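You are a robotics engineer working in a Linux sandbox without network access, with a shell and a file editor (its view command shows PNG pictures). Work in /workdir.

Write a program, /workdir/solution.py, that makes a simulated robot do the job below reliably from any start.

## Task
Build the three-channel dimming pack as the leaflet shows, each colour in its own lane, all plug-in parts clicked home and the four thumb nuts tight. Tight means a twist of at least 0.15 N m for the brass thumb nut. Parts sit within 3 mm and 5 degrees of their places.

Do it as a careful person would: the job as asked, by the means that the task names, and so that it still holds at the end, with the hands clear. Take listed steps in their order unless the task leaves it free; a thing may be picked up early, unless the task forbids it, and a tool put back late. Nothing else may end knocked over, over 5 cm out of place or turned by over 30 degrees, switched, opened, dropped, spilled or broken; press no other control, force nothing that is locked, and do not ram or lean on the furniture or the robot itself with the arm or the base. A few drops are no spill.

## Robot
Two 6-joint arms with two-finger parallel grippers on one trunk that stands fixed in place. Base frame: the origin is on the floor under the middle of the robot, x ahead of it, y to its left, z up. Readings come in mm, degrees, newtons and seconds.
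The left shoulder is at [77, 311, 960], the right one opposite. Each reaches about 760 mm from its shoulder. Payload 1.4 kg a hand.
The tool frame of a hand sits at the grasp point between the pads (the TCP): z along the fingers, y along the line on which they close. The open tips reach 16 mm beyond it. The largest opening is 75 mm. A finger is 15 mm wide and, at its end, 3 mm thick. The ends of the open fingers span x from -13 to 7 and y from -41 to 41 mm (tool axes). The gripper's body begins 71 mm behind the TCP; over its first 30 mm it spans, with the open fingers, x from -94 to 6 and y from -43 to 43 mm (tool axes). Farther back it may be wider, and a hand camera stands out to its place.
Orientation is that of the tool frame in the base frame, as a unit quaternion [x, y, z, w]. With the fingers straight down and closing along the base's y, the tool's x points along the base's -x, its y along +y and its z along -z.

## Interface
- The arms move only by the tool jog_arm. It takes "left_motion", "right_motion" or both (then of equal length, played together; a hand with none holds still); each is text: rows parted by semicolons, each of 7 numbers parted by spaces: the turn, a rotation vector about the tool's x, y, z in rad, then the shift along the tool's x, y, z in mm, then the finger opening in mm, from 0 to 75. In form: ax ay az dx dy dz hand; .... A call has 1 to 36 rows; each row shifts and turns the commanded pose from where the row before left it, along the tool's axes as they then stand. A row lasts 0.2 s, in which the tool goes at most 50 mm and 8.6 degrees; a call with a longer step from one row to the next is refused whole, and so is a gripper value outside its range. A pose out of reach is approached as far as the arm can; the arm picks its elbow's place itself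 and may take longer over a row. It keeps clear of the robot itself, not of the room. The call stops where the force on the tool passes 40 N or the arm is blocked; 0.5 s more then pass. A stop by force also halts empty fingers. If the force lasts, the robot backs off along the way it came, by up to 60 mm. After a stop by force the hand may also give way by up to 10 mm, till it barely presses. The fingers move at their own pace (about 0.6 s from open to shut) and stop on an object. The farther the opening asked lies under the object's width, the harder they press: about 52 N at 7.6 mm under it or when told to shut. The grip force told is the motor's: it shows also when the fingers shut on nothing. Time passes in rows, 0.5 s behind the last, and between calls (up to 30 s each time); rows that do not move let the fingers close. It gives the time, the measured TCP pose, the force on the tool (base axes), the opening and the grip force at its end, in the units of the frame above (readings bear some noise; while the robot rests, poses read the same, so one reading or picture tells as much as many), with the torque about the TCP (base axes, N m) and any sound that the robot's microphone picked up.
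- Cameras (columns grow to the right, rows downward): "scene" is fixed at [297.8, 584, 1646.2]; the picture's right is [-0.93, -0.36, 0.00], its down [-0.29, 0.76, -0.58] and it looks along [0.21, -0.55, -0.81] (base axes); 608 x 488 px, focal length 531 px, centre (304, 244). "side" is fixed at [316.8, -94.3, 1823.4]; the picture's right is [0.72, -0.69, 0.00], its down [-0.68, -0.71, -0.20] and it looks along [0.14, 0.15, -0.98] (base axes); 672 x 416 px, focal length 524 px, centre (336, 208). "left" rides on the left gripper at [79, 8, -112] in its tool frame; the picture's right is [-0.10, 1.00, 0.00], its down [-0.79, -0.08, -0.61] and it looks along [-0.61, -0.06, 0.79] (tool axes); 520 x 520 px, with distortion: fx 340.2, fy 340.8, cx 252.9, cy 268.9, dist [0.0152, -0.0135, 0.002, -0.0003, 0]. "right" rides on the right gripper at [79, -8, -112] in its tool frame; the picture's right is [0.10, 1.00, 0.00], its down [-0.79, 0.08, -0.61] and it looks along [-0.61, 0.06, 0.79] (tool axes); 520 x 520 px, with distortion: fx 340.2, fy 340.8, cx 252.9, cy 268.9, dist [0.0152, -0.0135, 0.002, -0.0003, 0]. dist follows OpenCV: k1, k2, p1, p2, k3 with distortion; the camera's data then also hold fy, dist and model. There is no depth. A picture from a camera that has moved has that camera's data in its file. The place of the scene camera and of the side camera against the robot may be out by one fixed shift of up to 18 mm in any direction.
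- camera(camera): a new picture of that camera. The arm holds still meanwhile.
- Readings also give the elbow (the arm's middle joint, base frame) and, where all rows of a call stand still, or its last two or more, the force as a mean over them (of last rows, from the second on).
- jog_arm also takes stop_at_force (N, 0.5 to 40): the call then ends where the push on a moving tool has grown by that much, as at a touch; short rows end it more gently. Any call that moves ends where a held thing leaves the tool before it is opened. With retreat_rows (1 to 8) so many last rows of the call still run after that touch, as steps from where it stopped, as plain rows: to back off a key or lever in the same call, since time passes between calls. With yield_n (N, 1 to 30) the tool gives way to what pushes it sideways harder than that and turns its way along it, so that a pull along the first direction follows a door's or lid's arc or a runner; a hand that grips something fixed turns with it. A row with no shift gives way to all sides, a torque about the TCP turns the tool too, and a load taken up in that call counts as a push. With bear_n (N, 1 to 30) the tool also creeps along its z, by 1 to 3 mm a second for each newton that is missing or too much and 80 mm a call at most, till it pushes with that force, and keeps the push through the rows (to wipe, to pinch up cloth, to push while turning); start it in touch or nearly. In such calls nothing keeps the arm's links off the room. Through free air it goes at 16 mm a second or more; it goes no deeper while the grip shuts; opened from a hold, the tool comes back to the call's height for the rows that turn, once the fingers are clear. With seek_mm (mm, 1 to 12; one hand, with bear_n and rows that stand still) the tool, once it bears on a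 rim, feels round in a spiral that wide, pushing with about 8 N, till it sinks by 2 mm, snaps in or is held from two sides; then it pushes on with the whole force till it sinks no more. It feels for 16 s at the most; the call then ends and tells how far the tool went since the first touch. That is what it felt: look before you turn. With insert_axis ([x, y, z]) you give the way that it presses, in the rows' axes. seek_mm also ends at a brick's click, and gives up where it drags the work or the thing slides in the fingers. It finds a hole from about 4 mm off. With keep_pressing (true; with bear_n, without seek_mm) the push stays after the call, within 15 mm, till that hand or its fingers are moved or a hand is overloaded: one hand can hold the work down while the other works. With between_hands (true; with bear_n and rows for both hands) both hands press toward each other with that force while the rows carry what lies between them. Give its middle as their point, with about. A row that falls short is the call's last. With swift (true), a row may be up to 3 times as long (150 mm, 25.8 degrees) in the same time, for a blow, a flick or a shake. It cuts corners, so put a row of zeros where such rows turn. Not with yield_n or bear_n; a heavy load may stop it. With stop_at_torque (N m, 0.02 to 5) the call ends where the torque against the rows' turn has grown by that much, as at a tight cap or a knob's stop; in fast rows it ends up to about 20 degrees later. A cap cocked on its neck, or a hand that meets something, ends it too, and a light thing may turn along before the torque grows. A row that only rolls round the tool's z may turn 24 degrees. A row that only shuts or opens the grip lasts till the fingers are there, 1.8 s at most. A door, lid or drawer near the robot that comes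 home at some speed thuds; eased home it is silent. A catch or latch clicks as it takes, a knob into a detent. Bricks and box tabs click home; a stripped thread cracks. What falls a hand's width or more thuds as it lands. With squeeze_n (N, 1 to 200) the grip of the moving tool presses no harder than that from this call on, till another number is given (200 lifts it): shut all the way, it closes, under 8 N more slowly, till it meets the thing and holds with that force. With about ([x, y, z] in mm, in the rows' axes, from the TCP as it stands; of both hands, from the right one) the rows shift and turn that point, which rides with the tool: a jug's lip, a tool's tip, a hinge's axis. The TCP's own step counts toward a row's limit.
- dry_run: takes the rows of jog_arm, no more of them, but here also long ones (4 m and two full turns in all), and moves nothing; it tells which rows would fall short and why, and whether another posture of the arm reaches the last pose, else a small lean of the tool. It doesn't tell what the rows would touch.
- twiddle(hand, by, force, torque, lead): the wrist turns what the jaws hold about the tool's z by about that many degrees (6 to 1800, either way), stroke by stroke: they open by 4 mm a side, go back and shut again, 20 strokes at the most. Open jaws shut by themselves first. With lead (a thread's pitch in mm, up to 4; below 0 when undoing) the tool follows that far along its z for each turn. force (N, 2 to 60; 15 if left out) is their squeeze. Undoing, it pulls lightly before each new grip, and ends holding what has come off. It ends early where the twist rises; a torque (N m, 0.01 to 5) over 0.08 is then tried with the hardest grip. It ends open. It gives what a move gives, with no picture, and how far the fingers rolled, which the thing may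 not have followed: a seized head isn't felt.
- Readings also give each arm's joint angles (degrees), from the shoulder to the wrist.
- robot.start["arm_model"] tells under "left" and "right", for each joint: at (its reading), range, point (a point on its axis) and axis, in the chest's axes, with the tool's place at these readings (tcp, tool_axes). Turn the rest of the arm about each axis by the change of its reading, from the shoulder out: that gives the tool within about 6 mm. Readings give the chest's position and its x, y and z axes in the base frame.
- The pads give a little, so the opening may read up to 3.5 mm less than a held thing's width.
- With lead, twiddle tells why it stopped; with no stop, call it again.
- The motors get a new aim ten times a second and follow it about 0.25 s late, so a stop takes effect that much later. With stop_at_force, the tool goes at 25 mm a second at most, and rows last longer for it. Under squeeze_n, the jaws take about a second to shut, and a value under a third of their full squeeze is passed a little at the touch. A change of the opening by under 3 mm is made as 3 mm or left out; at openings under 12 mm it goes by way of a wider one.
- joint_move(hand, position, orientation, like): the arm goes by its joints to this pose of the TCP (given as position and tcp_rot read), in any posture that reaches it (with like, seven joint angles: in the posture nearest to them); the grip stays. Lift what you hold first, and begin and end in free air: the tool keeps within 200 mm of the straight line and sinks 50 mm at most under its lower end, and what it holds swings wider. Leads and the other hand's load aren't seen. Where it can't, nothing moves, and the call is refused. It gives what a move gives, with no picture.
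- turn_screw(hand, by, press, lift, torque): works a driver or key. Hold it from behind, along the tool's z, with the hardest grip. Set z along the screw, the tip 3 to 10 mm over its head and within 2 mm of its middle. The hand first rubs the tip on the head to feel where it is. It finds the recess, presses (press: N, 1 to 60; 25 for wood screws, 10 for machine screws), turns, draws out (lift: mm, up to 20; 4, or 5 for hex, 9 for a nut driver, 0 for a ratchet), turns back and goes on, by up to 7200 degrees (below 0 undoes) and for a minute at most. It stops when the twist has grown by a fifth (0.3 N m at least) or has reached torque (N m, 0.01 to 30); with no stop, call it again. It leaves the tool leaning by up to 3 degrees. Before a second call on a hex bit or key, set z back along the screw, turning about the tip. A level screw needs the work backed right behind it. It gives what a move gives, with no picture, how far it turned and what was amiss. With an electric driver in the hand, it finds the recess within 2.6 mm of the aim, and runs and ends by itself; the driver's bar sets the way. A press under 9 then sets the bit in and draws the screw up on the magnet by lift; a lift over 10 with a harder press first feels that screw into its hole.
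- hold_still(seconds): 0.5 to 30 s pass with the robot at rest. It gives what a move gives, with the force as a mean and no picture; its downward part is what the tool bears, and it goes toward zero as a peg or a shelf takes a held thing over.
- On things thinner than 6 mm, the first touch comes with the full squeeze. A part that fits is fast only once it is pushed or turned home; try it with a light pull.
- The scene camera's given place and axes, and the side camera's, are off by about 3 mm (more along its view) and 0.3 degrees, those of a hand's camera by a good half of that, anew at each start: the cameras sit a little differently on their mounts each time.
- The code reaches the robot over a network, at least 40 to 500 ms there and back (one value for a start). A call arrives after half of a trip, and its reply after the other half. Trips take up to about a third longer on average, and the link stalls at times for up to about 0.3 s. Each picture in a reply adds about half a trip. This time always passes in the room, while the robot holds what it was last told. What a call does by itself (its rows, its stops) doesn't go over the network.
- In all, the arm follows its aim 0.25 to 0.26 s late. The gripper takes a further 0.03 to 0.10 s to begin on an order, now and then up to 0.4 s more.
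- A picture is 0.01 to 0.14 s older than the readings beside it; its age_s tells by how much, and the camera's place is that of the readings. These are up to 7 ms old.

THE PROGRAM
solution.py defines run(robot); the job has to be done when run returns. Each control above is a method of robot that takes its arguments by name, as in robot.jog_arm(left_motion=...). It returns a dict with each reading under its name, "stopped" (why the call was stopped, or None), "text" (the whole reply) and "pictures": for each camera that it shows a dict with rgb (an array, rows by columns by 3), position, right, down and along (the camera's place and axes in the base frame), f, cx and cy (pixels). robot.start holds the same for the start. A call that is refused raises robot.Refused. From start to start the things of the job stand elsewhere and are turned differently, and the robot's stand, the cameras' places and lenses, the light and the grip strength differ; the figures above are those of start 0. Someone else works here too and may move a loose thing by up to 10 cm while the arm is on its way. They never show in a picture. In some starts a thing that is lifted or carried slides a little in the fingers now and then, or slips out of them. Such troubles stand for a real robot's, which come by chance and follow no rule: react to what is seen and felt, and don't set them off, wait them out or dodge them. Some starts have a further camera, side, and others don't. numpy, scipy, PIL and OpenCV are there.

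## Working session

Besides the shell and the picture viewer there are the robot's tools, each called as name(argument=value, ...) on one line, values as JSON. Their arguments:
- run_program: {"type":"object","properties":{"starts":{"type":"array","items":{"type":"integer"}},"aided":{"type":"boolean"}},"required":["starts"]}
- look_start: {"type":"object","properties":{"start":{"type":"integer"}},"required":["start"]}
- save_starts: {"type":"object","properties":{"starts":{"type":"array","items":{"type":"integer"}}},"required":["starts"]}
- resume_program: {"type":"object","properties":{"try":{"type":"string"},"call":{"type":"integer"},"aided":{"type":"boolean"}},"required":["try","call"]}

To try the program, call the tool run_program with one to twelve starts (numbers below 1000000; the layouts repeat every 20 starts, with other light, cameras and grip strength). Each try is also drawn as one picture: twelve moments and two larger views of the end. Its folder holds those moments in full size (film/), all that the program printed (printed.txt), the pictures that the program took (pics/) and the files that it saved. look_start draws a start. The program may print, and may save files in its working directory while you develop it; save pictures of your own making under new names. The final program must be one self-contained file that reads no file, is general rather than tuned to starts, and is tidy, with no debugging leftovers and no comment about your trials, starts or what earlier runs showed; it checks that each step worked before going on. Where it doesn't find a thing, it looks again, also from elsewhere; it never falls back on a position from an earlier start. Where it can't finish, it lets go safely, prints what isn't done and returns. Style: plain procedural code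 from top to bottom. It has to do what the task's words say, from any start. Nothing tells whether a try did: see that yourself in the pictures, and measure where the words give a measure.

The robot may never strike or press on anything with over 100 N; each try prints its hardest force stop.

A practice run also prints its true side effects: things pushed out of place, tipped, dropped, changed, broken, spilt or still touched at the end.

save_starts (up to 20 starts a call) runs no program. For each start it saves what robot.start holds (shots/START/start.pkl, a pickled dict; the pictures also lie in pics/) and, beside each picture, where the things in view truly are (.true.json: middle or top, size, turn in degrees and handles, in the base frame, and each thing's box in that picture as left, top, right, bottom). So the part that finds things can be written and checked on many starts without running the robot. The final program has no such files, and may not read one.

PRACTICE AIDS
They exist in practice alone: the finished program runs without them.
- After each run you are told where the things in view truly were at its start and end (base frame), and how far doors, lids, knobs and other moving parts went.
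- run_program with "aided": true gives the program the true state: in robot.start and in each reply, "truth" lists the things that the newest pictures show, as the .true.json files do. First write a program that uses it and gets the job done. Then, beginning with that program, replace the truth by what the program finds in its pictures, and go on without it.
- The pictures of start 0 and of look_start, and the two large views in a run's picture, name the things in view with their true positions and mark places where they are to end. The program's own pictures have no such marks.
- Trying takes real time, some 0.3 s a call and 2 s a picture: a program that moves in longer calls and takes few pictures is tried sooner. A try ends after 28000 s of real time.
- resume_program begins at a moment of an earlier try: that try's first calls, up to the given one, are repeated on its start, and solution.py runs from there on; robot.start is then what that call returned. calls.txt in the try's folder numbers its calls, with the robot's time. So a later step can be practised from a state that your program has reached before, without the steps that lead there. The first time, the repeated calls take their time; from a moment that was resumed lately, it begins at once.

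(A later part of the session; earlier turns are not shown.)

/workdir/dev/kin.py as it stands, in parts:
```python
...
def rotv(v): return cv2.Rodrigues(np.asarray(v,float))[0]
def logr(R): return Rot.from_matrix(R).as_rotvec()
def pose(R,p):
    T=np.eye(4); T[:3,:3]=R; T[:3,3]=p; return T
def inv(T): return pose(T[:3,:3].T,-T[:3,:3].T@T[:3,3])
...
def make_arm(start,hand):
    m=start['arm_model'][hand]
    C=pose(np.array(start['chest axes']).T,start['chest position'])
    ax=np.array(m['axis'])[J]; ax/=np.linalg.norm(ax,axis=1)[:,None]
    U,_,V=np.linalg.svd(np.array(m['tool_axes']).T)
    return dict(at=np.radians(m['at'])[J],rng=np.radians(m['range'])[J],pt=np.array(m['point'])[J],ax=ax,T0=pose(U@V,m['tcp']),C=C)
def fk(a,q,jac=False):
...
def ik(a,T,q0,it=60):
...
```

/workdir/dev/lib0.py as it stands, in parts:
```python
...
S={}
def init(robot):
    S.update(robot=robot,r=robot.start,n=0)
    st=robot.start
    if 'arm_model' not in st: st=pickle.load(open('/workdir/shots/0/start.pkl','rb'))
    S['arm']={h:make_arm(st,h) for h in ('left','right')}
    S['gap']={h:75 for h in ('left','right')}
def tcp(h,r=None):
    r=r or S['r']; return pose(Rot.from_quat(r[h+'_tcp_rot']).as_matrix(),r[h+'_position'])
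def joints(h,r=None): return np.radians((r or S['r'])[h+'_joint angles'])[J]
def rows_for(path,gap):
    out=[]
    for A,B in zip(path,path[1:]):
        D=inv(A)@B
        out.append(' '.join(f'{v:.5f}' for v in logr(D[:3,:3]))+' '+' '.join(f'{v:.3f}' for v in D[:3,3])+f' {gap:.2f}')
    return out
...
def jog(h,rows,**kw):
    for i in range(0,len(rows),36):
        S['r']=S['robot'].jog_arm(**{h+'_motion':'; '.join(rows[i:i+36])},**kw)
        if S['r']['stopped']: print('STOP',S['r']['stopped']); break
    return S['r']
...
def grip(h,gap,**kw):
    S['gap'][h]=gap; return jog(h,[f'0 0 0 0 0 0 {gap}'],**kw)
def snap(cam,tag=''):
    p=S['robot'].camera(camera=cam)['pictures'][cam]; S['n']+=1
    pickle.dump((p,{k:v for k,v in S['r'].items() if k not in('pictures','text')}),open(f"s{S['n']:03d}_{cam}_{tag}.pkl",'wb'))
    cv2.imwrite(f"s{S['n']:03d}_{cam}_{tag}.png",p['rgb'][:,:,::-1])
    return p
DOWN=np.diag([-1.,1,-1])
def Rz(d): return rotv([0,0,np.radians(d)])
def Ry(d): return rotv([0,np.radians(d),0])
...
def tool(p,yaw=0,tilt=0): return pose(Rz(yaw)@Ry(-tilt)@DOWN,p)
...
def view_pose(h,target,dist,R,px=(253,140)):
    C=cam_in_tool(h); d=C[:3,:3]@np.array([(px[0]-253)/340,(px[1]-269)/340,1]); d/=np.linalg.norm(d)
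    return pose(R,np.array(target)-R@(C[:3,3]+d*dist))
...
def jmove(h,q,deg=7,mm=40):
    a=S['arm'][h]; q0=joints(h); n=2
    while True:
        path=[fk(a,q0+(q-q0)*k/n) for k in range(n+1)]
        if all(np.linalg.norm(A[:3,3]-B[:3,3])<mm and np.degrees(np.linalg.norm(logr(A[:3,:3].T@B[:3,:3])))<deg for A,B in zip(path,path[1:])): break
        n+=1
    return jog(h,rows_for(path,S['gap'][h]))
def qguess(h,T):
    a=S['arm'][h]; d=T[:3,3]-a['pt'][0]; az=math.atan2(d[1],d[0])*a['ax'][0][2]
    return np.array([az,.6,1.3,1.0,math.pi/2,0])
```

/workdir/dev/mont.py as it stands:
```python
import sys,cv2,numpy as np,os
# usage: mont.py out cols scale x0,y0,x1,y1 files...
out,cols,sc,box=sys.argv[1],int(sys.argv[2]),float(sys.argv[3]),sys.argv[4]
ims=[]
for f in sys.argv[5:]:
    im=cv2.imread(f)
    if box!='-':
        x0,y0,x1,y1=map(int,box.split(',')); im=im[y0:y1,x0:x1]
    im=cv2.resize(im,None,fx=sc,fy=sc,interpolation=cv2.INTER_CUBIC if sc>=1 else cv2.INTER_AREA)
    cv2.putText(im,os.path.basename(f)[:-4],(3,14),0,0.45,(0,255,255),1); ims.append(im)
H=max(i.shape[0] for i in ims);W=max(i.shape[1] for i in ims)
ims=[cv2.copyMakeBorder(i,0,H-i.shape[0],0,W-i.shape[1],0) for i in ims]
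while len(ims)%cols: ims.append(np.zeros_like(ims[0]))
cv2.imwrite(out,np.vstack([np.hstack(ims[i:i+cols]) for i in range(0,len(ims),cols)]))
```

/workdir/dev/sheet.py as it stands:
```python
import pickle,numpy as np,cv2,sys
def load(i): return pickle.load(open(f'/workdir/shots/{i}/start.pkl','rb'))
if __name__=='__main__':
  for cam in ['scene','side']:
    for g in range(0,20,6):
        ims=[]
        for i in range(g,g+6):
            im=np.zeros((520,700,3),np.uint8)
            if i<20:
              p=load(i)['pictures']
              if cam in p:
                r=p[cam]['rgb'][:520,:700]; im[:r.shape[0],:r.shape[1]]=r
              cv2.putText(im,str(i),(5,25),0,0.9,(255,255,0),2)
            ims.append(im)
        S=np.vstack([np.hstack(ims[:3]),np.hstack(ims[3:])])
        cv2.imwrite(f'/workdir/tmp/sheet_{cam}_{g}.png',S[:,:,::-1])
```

View /workdir/tmp/a.png

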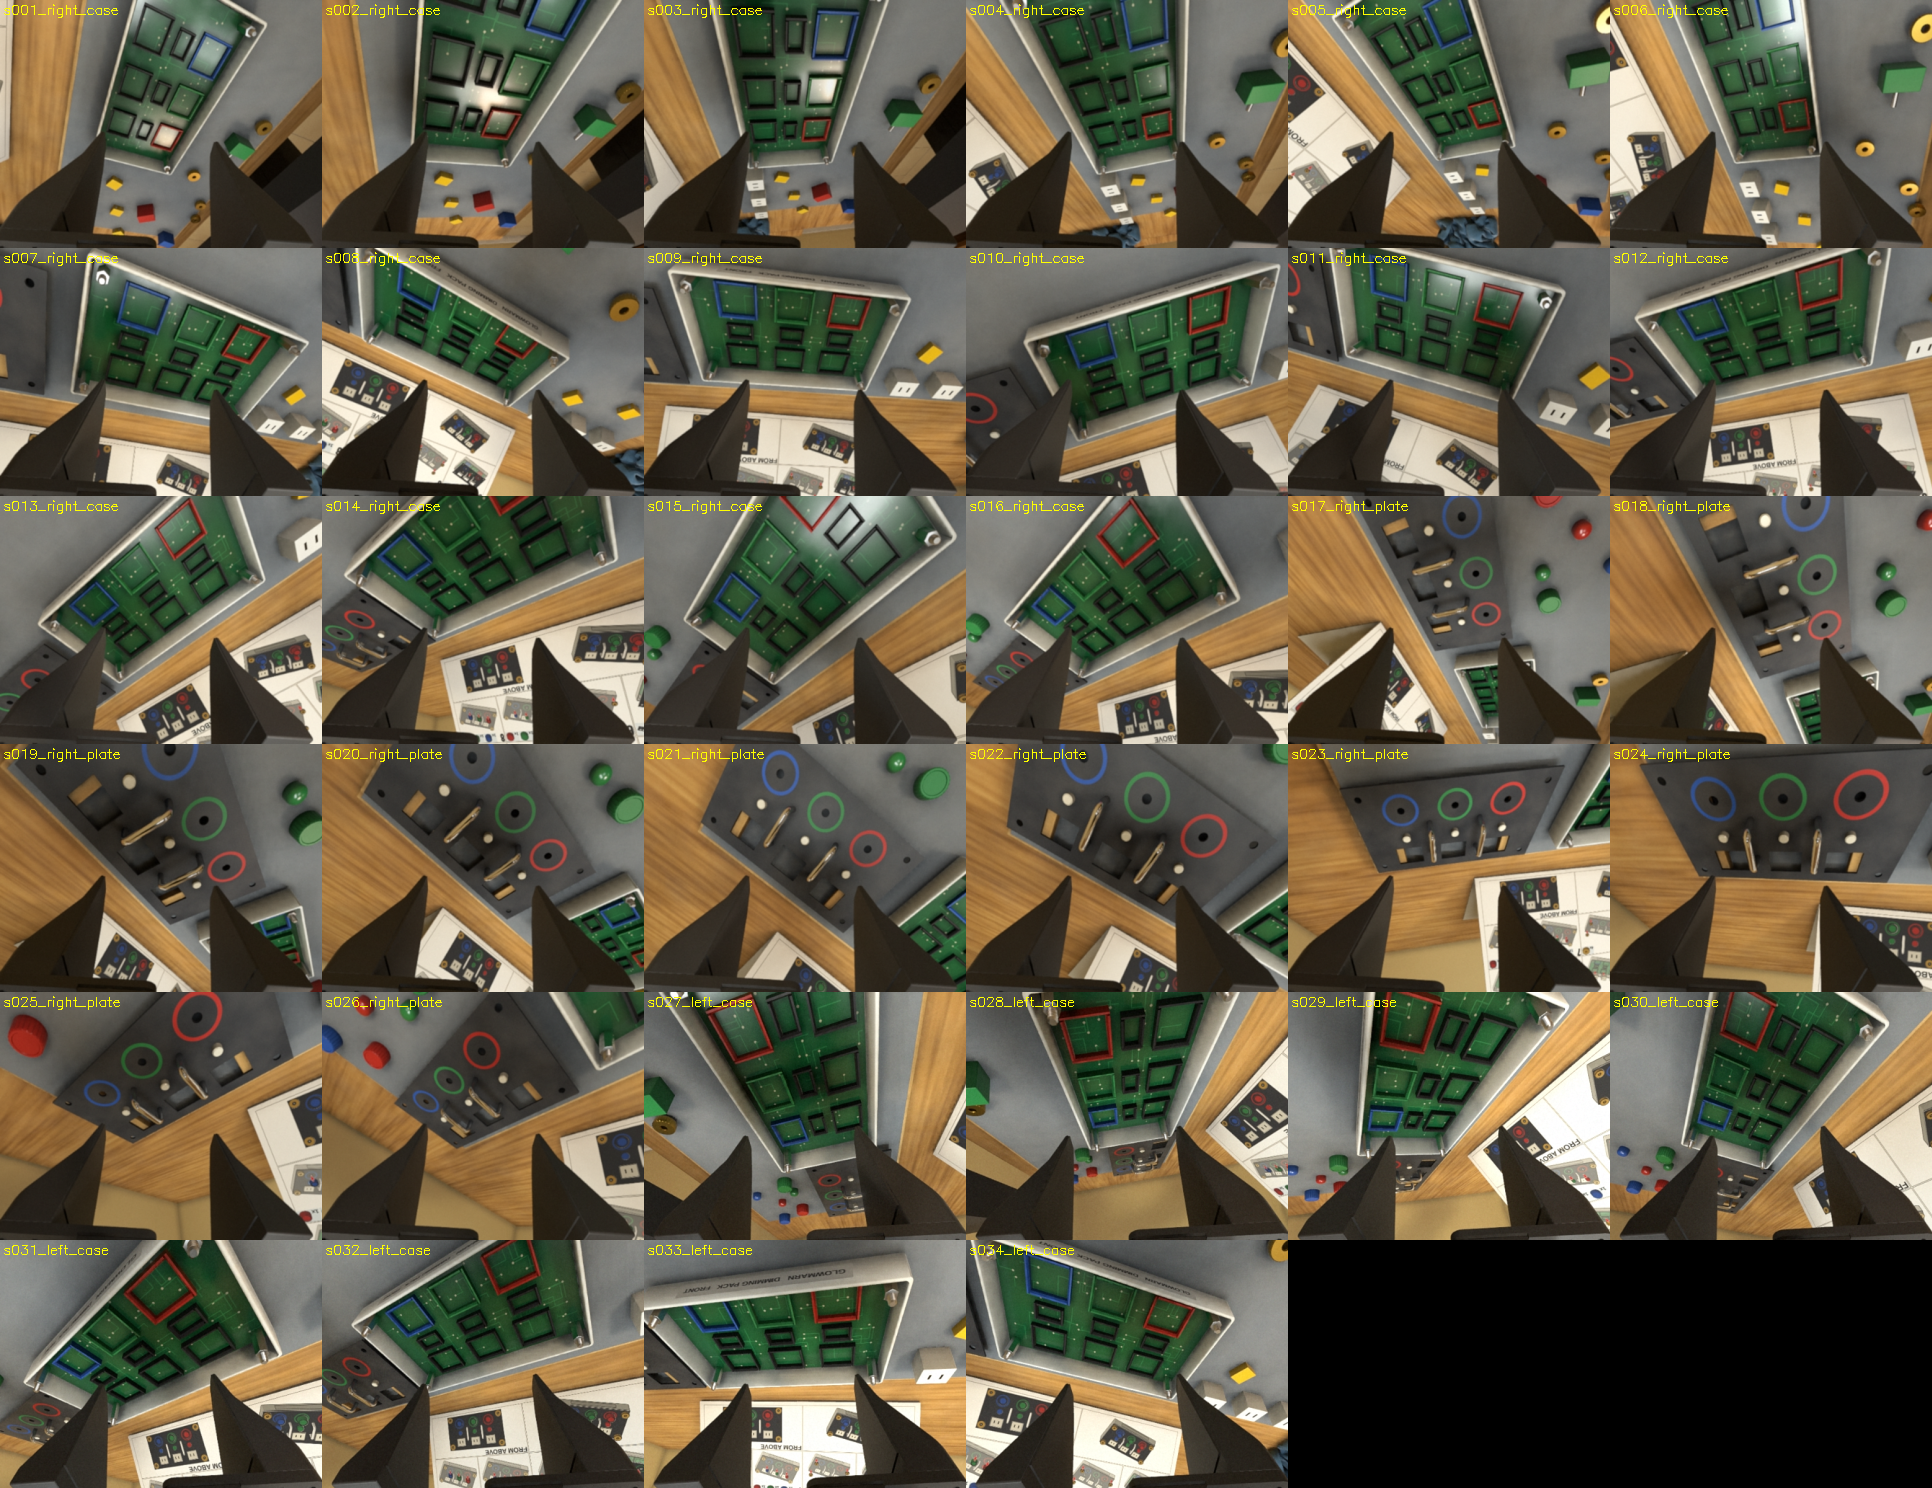

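```bash
cd /workdir/runs/004_start13; python3 /workdir/dev/mont.py /workdir/tmp/a.png 1 3.5 0,0,520,260 s009*.png s011*.png
```

```text
(no output)
```

View /workdir/tmp/a.png

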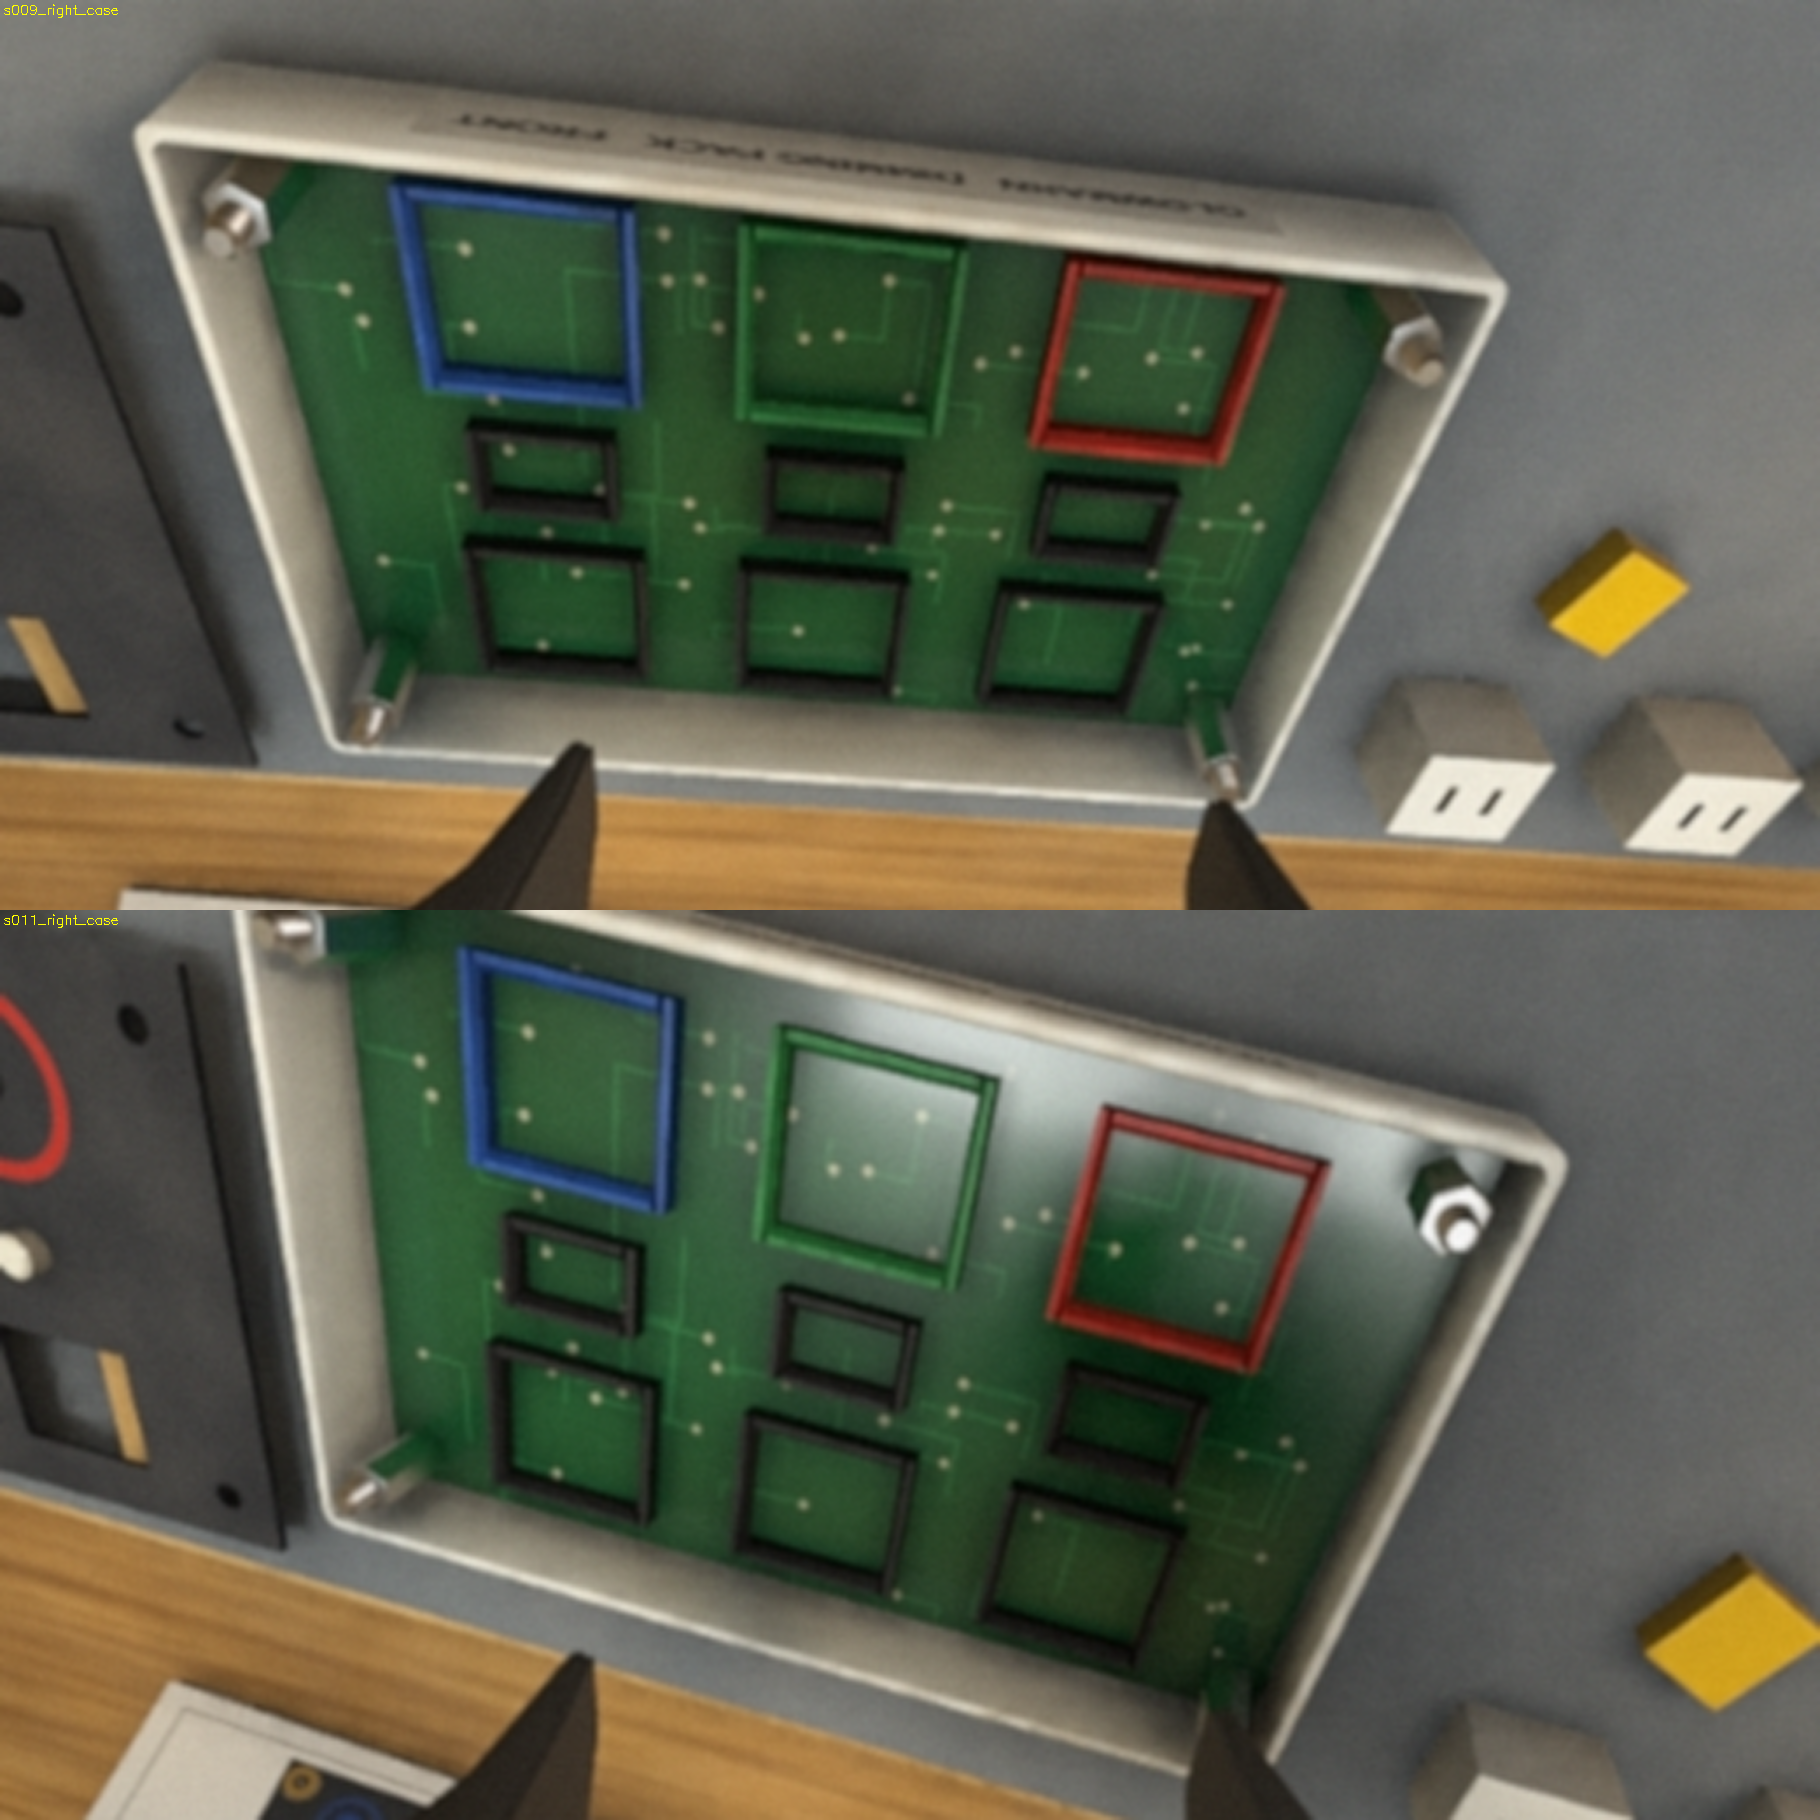

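```bash
cd /workdir; cat > dev/vis0.py <<'E'
from lib0 import *
import glob
def Kof(p): return np.array([[p['f'],0,p['cx']],[0,p.get('fy',p['f']),p['cy']],[0,0,1.]])
def Dof(p): return np.array(p.get('dist',np.zeros(5)),float)
def campose(p):
    U,_,V=np.linalg.svd(np.c_[p['right'],p['down'],p['along']]); return pose(U@V,p['position'])
def norm(p,uv): return cv2.undistortPoints(np.asarray(uv,float).reshape(-1,1,2),Kof(p),Dof(p)).reshape(-1,2)
def proj(p,C,P):
    Q=(np.asarray(P,float).reshape(-1,3)-C[:3,3])@C[:3,:3]
    x,y=Q[:,0]/Q[:,2],Q[:,1]/Q[:,2]; k1,k2,p1,p2,k3=Dof(p); r=np.minimum(x*x+y*y,2); g=1+k1*r+k2*r*r
    K=Kof(p)
    return np.c_[(x*g+2*p1*x*y+p2*(r+2*x*x))*K[0,0]+K[0,2],(y*g+p1*(r+2*y*y)+2*p2*x*y)*K[1,1]+K[1,2]]
def back(p,C,uv,z):
    n=norm(p,uv); d=np.c_[n,np.ones(len(n))]@C[:3,:3].T
    return C[:3,3]+d*((z-C[2,3])/d[:,2])[:,None]
def rectify(p,C,x0,x1,y0,y1,z,s):
    # picture: columns along -y, rows along -x
    X,Y=np.meshgrid(np.arange(x1,x0,-1/s),np.arange(y1,y0,-1/s),indexing='ij')
    uv=proj(p,C,np.c_[X.ravel(),Y.ravel(),np.full(X.size,z)]).astype(np.float32).reshape(*X.shape,2)
    return cv2.remap(p['rgb'],uv[...,0],uv[...,1],cv2.INTER_CUBIC)
def dots(p):
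    im=p['rgb'].astype(np.float32); r=im[...,0]
    g=cv2.GaussianBlur(r,(0,0),1.2)-cv2.GaussianBlur(r,(0,0),2.5)
    mx=cv2.dilate(g,np.ones((7,7)))
    med=cv2.medianBlur(p['rgb'],11).astype(float)
    ok=(g==mx)&(g>5)&(med[...,1]>1.15*med[...,0])&(med[...,1]>1.1*med[...,2])
    out=[]
    for v,u in zip(*np.nonzero(ok)):
        if min(u,v)<5 or max(u,v)>514: continue
        a=g[v-1:v+2,u-1:u+2]; H=np.array([[a[1,0]+a[1,2]-2*a[1,1],(a[2,2]+a[0,0]-a[0,2]-a[2,0])/4],[0,a[0,1]+a[2,1]-2*a[1,1]]]); H[1,0]=H[0,1]
        e=np.linalg.eigvalsh(-H)
        if e[0]<0.45*e[1]: continue
        out.append(np.array([u,v])-np.linalg.solve(H,[(a[1,2]-a[1,0])/2,(a[2,1]-a[0,1])/2]))
    return np.array(out).reshape(-1,2)
E
cat > dev/sfm.py <<'E'
from vis0 import *
from scipy.optimize import least_squares
from scipy.spatial import cKDTree
F=sorted(glob.glob('/workdir/runs/004_start13/s*case.pkl')); D=[pickle.load(open(f,'rb')) for f in F]
U=[dots(p) for p,_ in D]; C0=[campose(p) for p,_ in D]
Z=756
B=[back(p,C,u,Z)[:,:2] for (p,_),C,u in zip(D,C0,U)]
def match(A,M,rng=np.random.default_rng(0)):
    t=cKDTree(M); best=(0,None)
    a=A[:,0]+1j*A[:,1]; m=M[:,0]+1j*M[:,1]
    pairs=[(i,j) for i in range(len(a)) for j in range(len(m)) if abs(a[i]-m[j])<40]
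    for _ in range(30000):
        (i,j),(k,l)=pairs[rng.integers(len(pairs))],pairs[rng.integers(len(pairs))]
        if abs(a[i]-a[k])<40: continue
        s=(m[l]-m[j])/(a[k]-a[i])
        if abs(s-1)>.15: continue
        w=(a-a[i])*s+m[j]; d,ix=t.query(np.c_[w.real,w.imag]); n=np.maximum(0,1-d/3).sum()
        if n>best[0]: best=(n,d,ix)
    return best
M=B[8].copy(); CS=[]
def pnp(p,C,P,u):
    f=lambda x:(proj(p,C@pose(rotv(x[:3]),x[3:]),P)-u).ravel()
    x=least_squares(f,np.zeros(6),loss='soft_l1',x_scale=[.005]*3+[1]*3).x; return C@pose(rotv(x[:3]),x[3:])
for k,((p,_),C) in enumerate(zip(D,C0)):
    n,d,ix=match(B[k],M); ok=d<2.5
    for th in (2.5,2,1.5):
        C=pnp(p,C,np.c_[M[ix[ok]],np.full(ok.sum(),Z)],U[k][ok]); d,ix=cKDTree(M).query(back(p,C,U[k],Z)[:,:2]); ok=d<th
    CS.append(C)
for it in range(2):
    A=np.vstack([back(p,C,u,Z)[:,:2] for (p,_),C,u in zip(D,CS,U)]); t=cKDTree(A); cnt=np.array([len(x) for x in t.query_ball_point(A,0.8)])
    M=[]
    for i in np.argsort(-cnt):
        if cnt[i]>=6 and all(np.linalg.norm(A[i]-m)>2 for m in M): M.append(A[t.query_ball_point(A[i],0.8)].mean(0))
    M=np.array(M); obs=[]
    for k,((p,_),C) in enumerate(zip(D,CS)):
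        d,ix=cKDTree(M).query(back(p,C,U[k],Z)[:,:2]); ok=d<1.0; obs.append((ix[ok],U[k][ok]))
    n=len(D)
    def f(x):
        MM=M+x[6*n:].reshape(-1,2)
        return np.concatenate([(proj(D[k][0],CS[k]@pose(rotv(x[6*k:6*k+3]/200),x[6*k+3:6*k+6]),np.c_[MM[obs[k][0]],np.full(len(obs[k][0]),Z)])-obs[k][1]).ravel() for k in range(n)]+[0.01*x[6*n:]])
    r=least_squares(f,np.zeros(6*n+M.size),loss='soft_l1',f_scale=.3); x=r.x
    M=M+x[6*n:].reshape(-1,2); CS=[CS[k]@pose(rotv(x[6*k:6*k+3]/200),x[6*k+3:6*k+6]) for k in range(n)]
    print(len(M),[len(o[0]) for o in obs],np.median(np.abs(r.fun)))
pickle.dump((F,CS,M),open('/workdir/tmp/sfm.pkl','wb'))
for k in range(n):
    E=inv(C0[k])@CS[k]; print(k,np.degrees(joints('right' if 'right' in F[k] else 'left',D[k][1])).round(0),CS[k][:3,3]-C0[k][:3,3],np.degrees(logr(CS[k][:3,:3]@C0[k][:3,:3].T)))
E
cd dev; time python3 sfm.py
```

```text
52 [31, 20, 34, 43, 43, 34, 44, 38, 43, 43, 46, 44, 47, 36, 40, 48, 40, 35, 36, 46, 41, 44, 37, 44] 0.043093377538113486
52 [30, 20, 35, 42, 44, 34, 44, 38, 43, 43, 46, 44, 47, 36, 41, 48, 40, 37, 36, 46, 41, 44, 37, 44] 0.04334447113937756
0 [ 24.  32.  75.  78.  83. -82.] [-1.3   4.65  0.66] [-0.36 -1.12 -0.51]
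1 [ 22.  39.  77.  70.  71. -77.] [-1.22  6.02 -0.44] [-0.38 -1.61 -0.28]
2 [ 15.  30.  86.  69.  69. -72.] [-3.37  4.96 -0.94] [-0.58 -1.54 -0.41]
3 [ 18.  25.  94.  57.  74. -51.] [-3.69  3.98 -0.77] [-0.77 -1.23 -0.56]
4 [ 26.   4. 114.  45.  86. -32.] [-5.38  6.63  0.61] [-1.   -1.17 -0.82]
5 [ 39.  19.  97.  58.  98. -30.] [-1.68  8.25  0.89] [-0.74 -0.87 -0.64]
6 [13. 24. 99. 53. 80.  1.] [-6.6   4.81 -3.04] [-1.01 -1.27 -0.29]
7 [ 42.   4. 118.  40. 107.  20.] [-4.1   9.68 -1.25] [-1.15 -0.99 -0.81]
8 [ 26.  13. 104.  50.  92.  27.] [-5.41  7.17 -2.76] [-1.28 -1.21 -0.51]
9 [  9.  18. 111.  44.  77.  29.] [-8.02  5.32 -4.32] [-1.22 -1.17 -0.34]
10 [ 34.  42.  63.  80. 103.  31.] [-0.72  5.82 -1.96] [-0.55 -0.7  -0.47]
11 [ 25.  14. 107.  47.  96.  47.] [-5.1   6.94 -3.06] [-1.22 -0.97 -0.55]
12 [ 16.  14. 108.  48.  83.  60.] [-7.72  6.95 -4.13] [-1.31 -1.14 -0.45]
13 [ 32.  21.  99.  52. 112.  72.] [-3.26  5.96 -2.05] [-1.04 -0.31 -0.82]
14 [19. 42. 73. 74. 92. 75.] [-5.35  4.78 -3.3 ] [-0.68 -1.08 -0.08]
15 [ 31.  40.  73.  74. 103.  81.] [-1.91  6.25 -2.91] [-0.53 -0.72 -0.4 ]
16 [ 51.  71.  17.  78.  78. -47.] [ 5.19  8.71 -2.37] [ 1.5  -0.69 -3.17]
17 [ 48.  32.  93.  23.  74. -34.] [9.99 8.83 0.91] [ 0.83 -1.55 -2.85]
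18 [ 54.  36.  86.  25.  92. -11.] [ 5.81 15.84 -3.29] [ 1.86 -0.59 -2.74]
19 [48. 60. 35. 69. 82. -9.] [ 5.23 10.56 -2.05] [ 1.76 -0.52 -3.16]
20 [50. 45. 71. 40. 89. 15.] [ 3.97 15.31 -3.78] [ 1.92 -0.27 -2.93]
21 [50. 49. 54. 57. 90. 29.] [ 2.66 14.25 -3.73] [ 1.84 -0.28 -2.96]
22 [ 55.  40.  75.  43. 104.  51.] [-0.36 16.73 -5.91] [ 2.1  -0.08 -3.01]
23 [ 54.  54.  44.  72. 102.  77.] [-4.41 12.37 -5.72] [ 1.85  0.04 -3.34]
real	0m12.047s
user	0m15.073s
sys	0m0.243s
```

```bash
cd /workdir; cat > dev/cal0.py <<'E'
from vis0 import *
from scipy.optimize import least_squares
from sheet import load
F,CS,M=pickle.load(open('/workdir/tmp/sfm.pkl','rb')); D=[pickle.load(open(f,'rb')) for f in F]
s=load(13); A={h:make_arm(s,h) for h in('left','right')}
H=['right' if 'right' in f else 'left' for f in F]
Q=[joints(h,d[1]) for h,d in zip(H,D)]
for k in (0,5,20): print(np.linalg.norm((inv(fk(A[H[k]],Q[k]))@tcp(H[k],D[k][1]))[:3,3]), (inv(tcp(H[k],D[k][1]))@campose(D[k][0]))[:3,3])
def grav(a,q):
    T,Jm,P=fk(a,q,True); ax=Jm[3:].T
    com=[(P[1]+P[2])/2,(P[2]+P[3])/2,(P[3]+P[4])/2,P[5],T[:3,3]+T[:3,:3]@[-44,0,-90]]; m=[1.2,.9,.45,.4,.7]
    return np.array([sum(m[j]*np.cross((com[j]-P[i])/1000,[0,0,-9.81])@ax[i] for j in range(max(i-1,0),5)) for i in range(6)])
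G=[grav(A[h],q) for h,q in zip(H,Q)]
c0=np.array([400,-130,756.])
def run(useG,useB):
  def f(x):
    Rg=rotv(x[:3]/100); out=[]
    for k,h in enumerate(H):
        o=7+(h=='left')*24; dq=np.radians(x[o:o+6])+useG*np.radians(x[o+12:o+18])*G[k]
        if useB and k not in(0,16): dq=dq+np.radians(x[o+18:o+24])*np.sign(Q[k]-Q[k-1])
        C=fk(A[h],Q[k]+dq)@inv(fk(A[h],Q[k]))@campose(D[k][0])@pose(rotv(np.radians(x[o+6:o+9])),x[o+9:o+12])
        Ct=pose(Rg@CS[k][:3,:3],Rg@(CS[k][:3,3]-c0)*(1+x[6]/100)+c0+x[3:6])
        out+=[(Ct[:3,3]-C[:3,3])/.3,np.degrees(logr(Ct[:3,:3]@C[:3,:3].T))/.1]
    pr=np.r_[np.ones(6)/2,np.ones(3)/.2,np.ones(3)/1.7,np.ones(6)/.5,np.ones(6)/.3]
    return np.concatenate(out+[x[7:31]*pr,x[31:]*pr,x[:2]/.001,[(x[5]-0)/10]] if False else out+[x[7:31]*pr,x[31:]*pr])
  r=least_squares(f,np.zeros(55)); x=r.x; e=r.fun[:6*len(H)].reshape(-1,6)*([.3]*3+[.1]*3)
  print(useG,useB,'rms',np.sqrt((e**2).mean(0)),'gauge',x[:7]); print(x[7:31].reshape(4,6)); print(x[31:].reshape(4,6)); return e,x
run(0,0); e,x=run(1,0); run(1,1); print(e); print(np.array(G)[::4])
E
cd dev; python3 cal0.py
```

```text
0.5015380676152238 [  78.9    -8.44 -112.36]
0.40413918155097495 [  78.45   -8.25 -112.47]
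0.4804955361331861 [  79.61    7.42 -112.07]
0 0 rms [0.56 0.91 0.66 0.19 0.21 0.12] gauge [-0.49  0.9   4.07  1.3  -6.76 -3.71 -1.33]
[[ 0.33  0.43  0.95 -1.45  1.08 -1.7 ]
 [ 0.   -0.06 -0.01 -1.35 -0.17  1.23]
 [-0.    0.   -0.   -0.   -0.    0.  ]
 [ 0.    0.   -0.   -0.   -0.    0.  ]]
[[-0.19  1.31 -0.45  0.13  0.3  -1.2 ]
 [ 0.21  0.23  0.19  0.11 -1.7   0.52]
 [ 0.    0.    0.    0.    0.    0.  ]
 [ 0.    0.    0.    0.    0.    0.  ]]
1 0 rms [0.47 0.78 0.43 0.12 0.15 0.15] gauge [-0.92  1.78  4.33 -0.38 -7.52 -5.79 -1.35]
[[ 0.36  0.38 -1.39 -0.71  1.08 -1.8 ]
 [-0.19 -0.05 -0.   -1.44 -1.6   2.97]
 [ 0.    0.06  0.34  0.59  1.59 -0.  ]
 [-0.   -0.    0.    0.   -0.    0.  ]]
[[-0.3   0.04 -8.58  0.61 -0.17 -0.96]
 [ 0.24  0.18  0.16 -0.19 -1.76  0.78]
 [ 0.    0.12  1.53 -1.1  -0.29  0.  ]
 [ 0.    0.    0.    0.    0.    0.  ]]
1 1 rms [0.49 0.48 0.4  0.12 0.12 0.1 ] gauge [-0.85  1.95  4.25  0.09 -6.64 -7.19 -1.41]
[[ 0.37  1.1  -1.11 -1.09  1.01 -1.6 ]
 [-0.15 -0.04 -0.01 -1.38 -0.62  2.08]
 [-0.    0.03  0.3   0.41  1.12 -0.  ]
 [-0.13 -0.02 -0.01  0.02 -0.14 -0.12]]
[[-0.45  0.52 -7.68  0.37 -0.26 -0.99]
 [ 0.22  0.15  0.14 -0.42 -0.81 -0.02]
 [-0.    0.1   1.41 -1.26 -0.13  0.  ]
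 [-0.12 -0.17 -0.31 -0.15 -0.08 -0.16]]
[[ 0.41 -0.67 -0.18  0.03 -0.01 -0.22]
 [-0.52  0.76  0.24 -0.   -0.05  0.05]
 [-0.05  0.6  -0.32 -0.06 -0.01 -0.02]
 [ 0.18 -0.78 -0.06 -0.02  0.21 -0.03]
 [ 0.18 -0.28 -0.01  0.11 -0.01 -0.05]
 [ 0.1  -0.23 -0.1   0.03  0.19 -0.18]
 [ 0.15  0.39  0.19 -0.12 -0.07  0.23]
 [-0.44  0.5  -0.37  0.09  0.06 -0.08]
 [-0.33  0.44 -0.08 -0.13 -0.17  0.14]
 [ 0.4  -0.74  0.18 -0.15  0.09  0.26]
 [ 0.14 -0.03  0.01  0.05  0.08 -0.18]
 [ 0.21  0.26  0.08 -0.04 -0.1   0.1 ]
 [-0.45 -0.12  0.18 -0.11 -0.07  0.2 ]
 [ 0.18 -0.59  0.4   0.04  0.16 -0.21]
 [-0.35  0.38 -0.07 -0.13 -0.22  0.12]
 [ 0.19 -0.06 -0.09  0.06 -0.01 -0.12]
 [-1.02  0.74  0.24  0.09  0.07 -0.12]
 [ 0.84 -1.86  1.   -0.41 -0.38  0.07]
 [-0.75  2.08 -0.87  0.05  0.29  0.17]
 [-0.13 -0.86  0.71 -0.   -0.08 -0.07]
 [ 0.08  0.35 -0.12  0.06  0.18  0.12]
 [ 1.19  0.29  0.48 -0.14 -0.08  0.14]
 [ 0.05  0.52 -1.06  0.08  0.2  -0.  ]
 [-0.26 -1.09 -0.38 -0.02 -0.01 -0.26]]
[[ 0.    9.08  4.9  -0.04  0.08 -0.  ]
 [ 0.    5.87  5.37  0.57  0.04 -0.  ]
 [ 0.    7.04  5.26  0.44 -0.02 -0.  ]
 [ 0.    6.93  5.08  0.38  0.08  0.  ]
 [ 0.   12.72  5.23  0.46  0.14 -0.  ]
 [ 0.   11.17  5.55  0.72  0.01 -0.  ]]
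```

```bash
cd /workdir; cat > dev/geo1.py <<'E'
from vis0 import *
F,CS,M=pickle.load(open('/workdir/tmp/sfm.pkl','rb')); D=[pickle.load(open(f,'rb')) for f in F]
G=pose(Rz(2.4),[0,0,0]); G[:3,3]=-G[:3,:3]@np.array([409,-127,756.])
CS=[G@C for C in CS]
out=[]
for z in (0,5,28):
    R=[]
    for (p,_),C in zip(D,CS):
        r=rectify(p,C,-80,80,-130,130,z,4).astype(np.float32)
        q=dict(p); q['rgb']=np.zeros((520,520,3),np.uint8); q['rgb'][2:205,2:-2]=255
        r[rectify(q,C,-80,80,-130,130,z,4)[...,0]<250]=np.nan; R.append(r)
    m=np.nan_to_num(np.nanmedian(R,0)); out.append((255*(m/255)**.7).astype(np.uint8))
cv2.imwrite('/workdir/tmp/a.png',np.vstack([np.hstack(out[:2]),np.hstack([out[2],out[2]*0])])[:,:,::-1])
E
cd dev; python3 geo1.py 2>/dev/null
```

```text
(no output)
```

View /workdir/tmp/a.png

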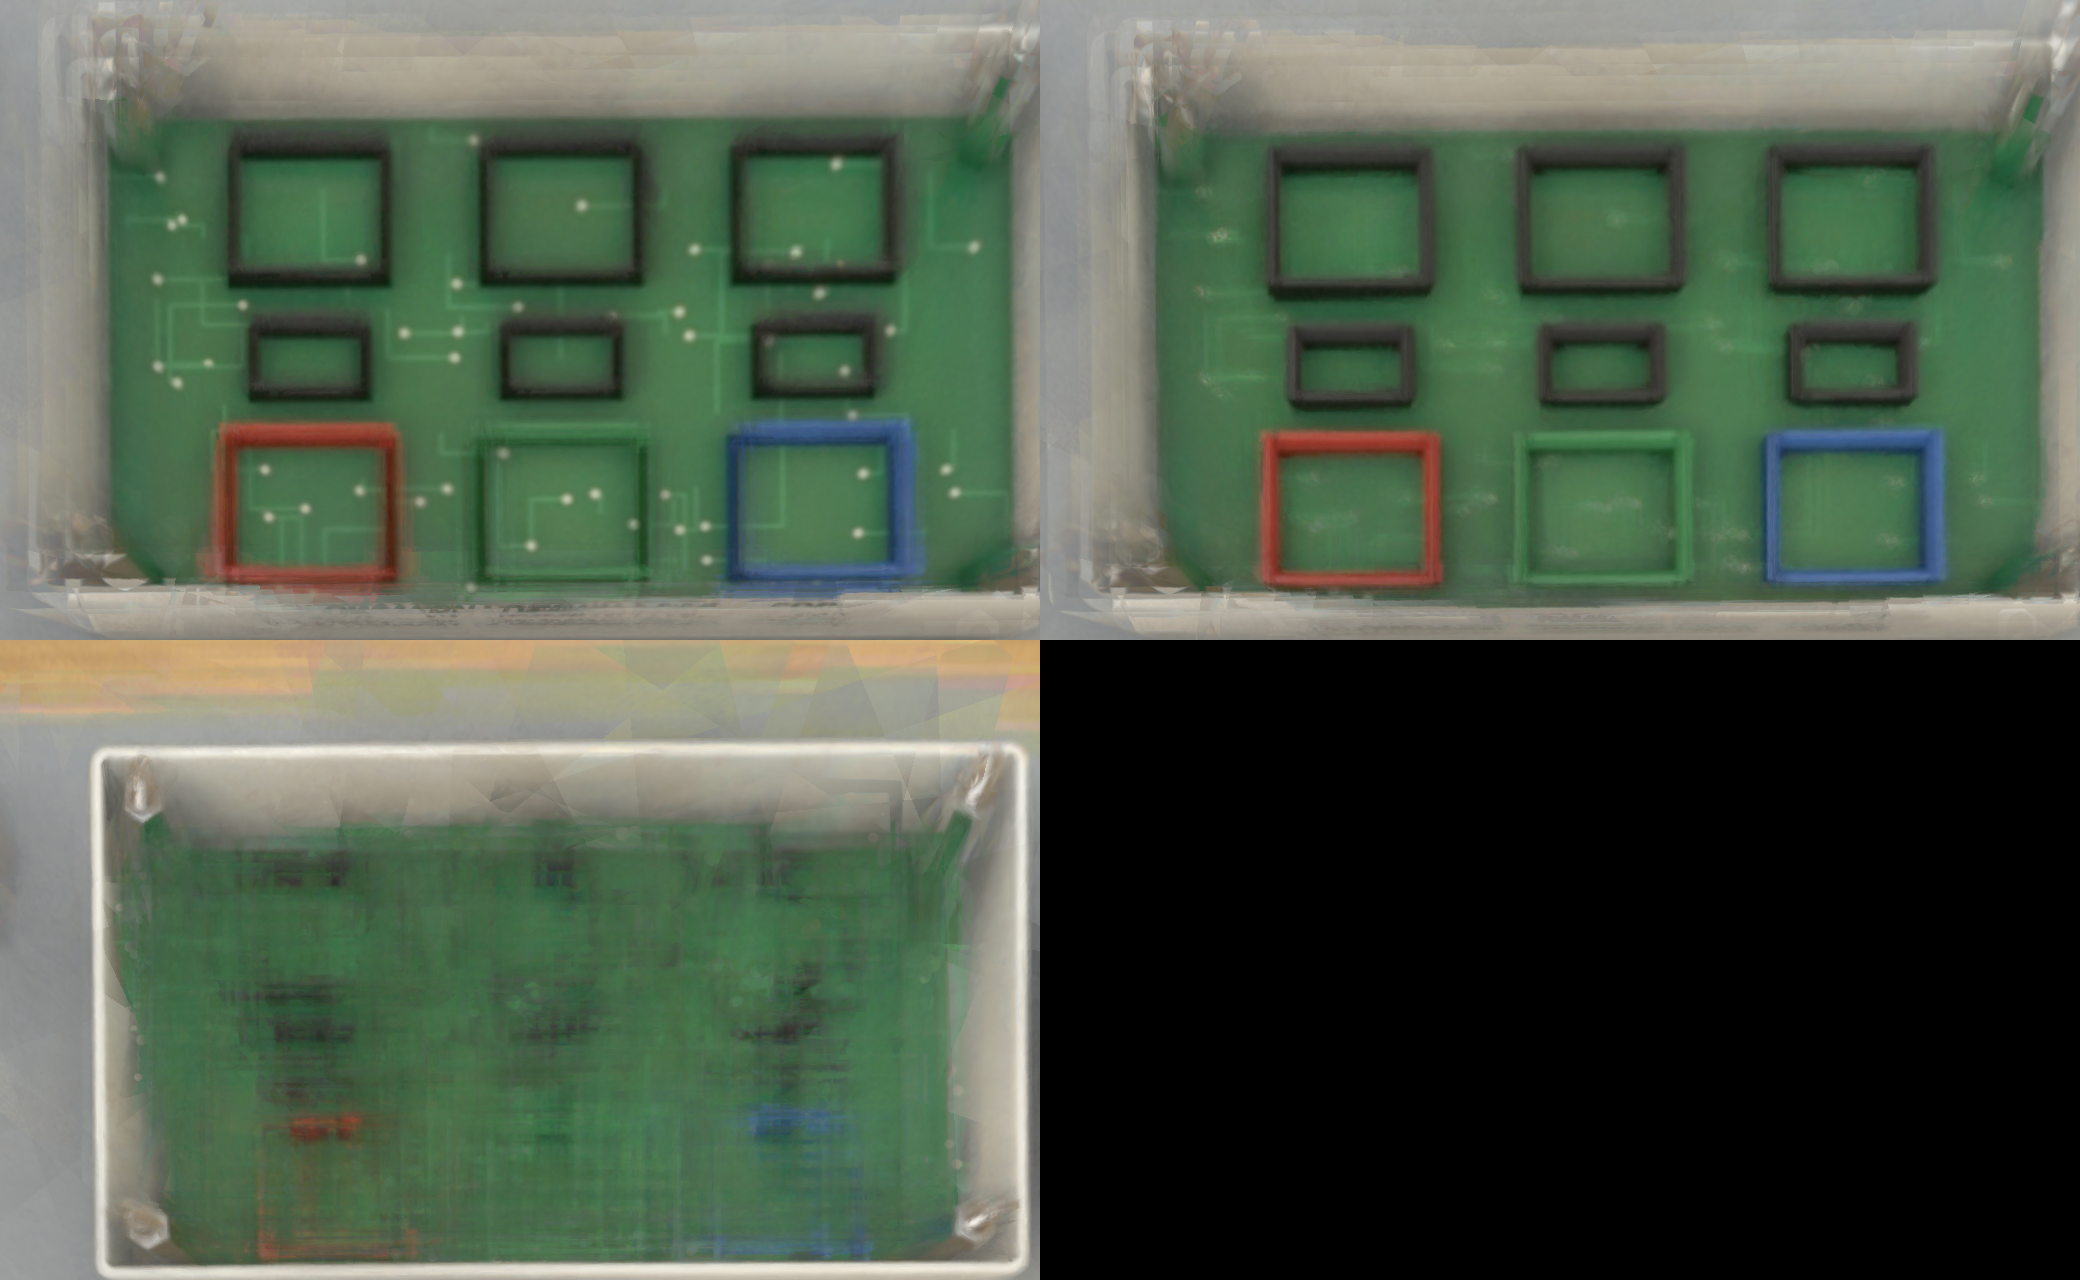

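```bash
cd /workdir; cat > solution.py <<'E'
import sys,time; sys.path.insert(0,'/workdir/dev')
from lib0 import *
def goto(h,T):
    q,e=ik(S['arm'][h],T,qguess(h,T)); print(h,np.degrees(q),e)
    if e<1: jmove(h,q)
    return e<1
def run(robot):
    init(robot)
    goto('right',tool([330,-330,980],0,0))
    goto('left',tool([380,60,900],0,0))
    for gap in (30,):
        grip('left',gap)
        for k,(yl,tl,d) in enumerate([(0,0,300),(0,0,230),(-90,0,300),(60,0,300)]):
            goto('left',tool([380,60,900],yl,tl))
            c=(tcp('left')@[-10,0,-50,1])[:3]
            T=view_pose('right',c,d,Rz(90)@Ry(-60)@DOWN,(253,130))
            if goto('right',T): snap('right','g'); snap('left','g')
    goto('right',tool([330,-330,980],0,0))
    for g in (75,50,36,24,12,0):
        grip('left',g); grip('right',g); snap('left',f'gap{g}');snap('right',f'gap{g}'); print(g,S['r']['left_finger_gap'])
    grip('left',40)
    # joint friction
    a=S['arm']['left']; L=[]
    for P in (tool([420,100,830],0,10),tool([600,60,830],0,40)):
        q,e=ik(a,P,qguess('left',P))
        S['r']=robot.joint_move(hand='left',position=list(P[:3,3]),orientation=list(Rot.from_matrix(P[:3,:3]).as_quat()))
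        qc=q.copy()
        for j in range(6):
            for d in [.25]*8+[-.25]*14+[.25]*6:
                qn=qc.copy(); qn[j]+=np.radians(d)
                jog('left',rows_for([fk(a,qc),fk(a,qn)],40)); qc=qn
                L.append((j,qc.copy(),{k:v for k,v in S['r'].items() if k.startswith('left')}))
    pickle.dump(L,open('fric.pkl','wb'))
E
```

```text
(no output)
```

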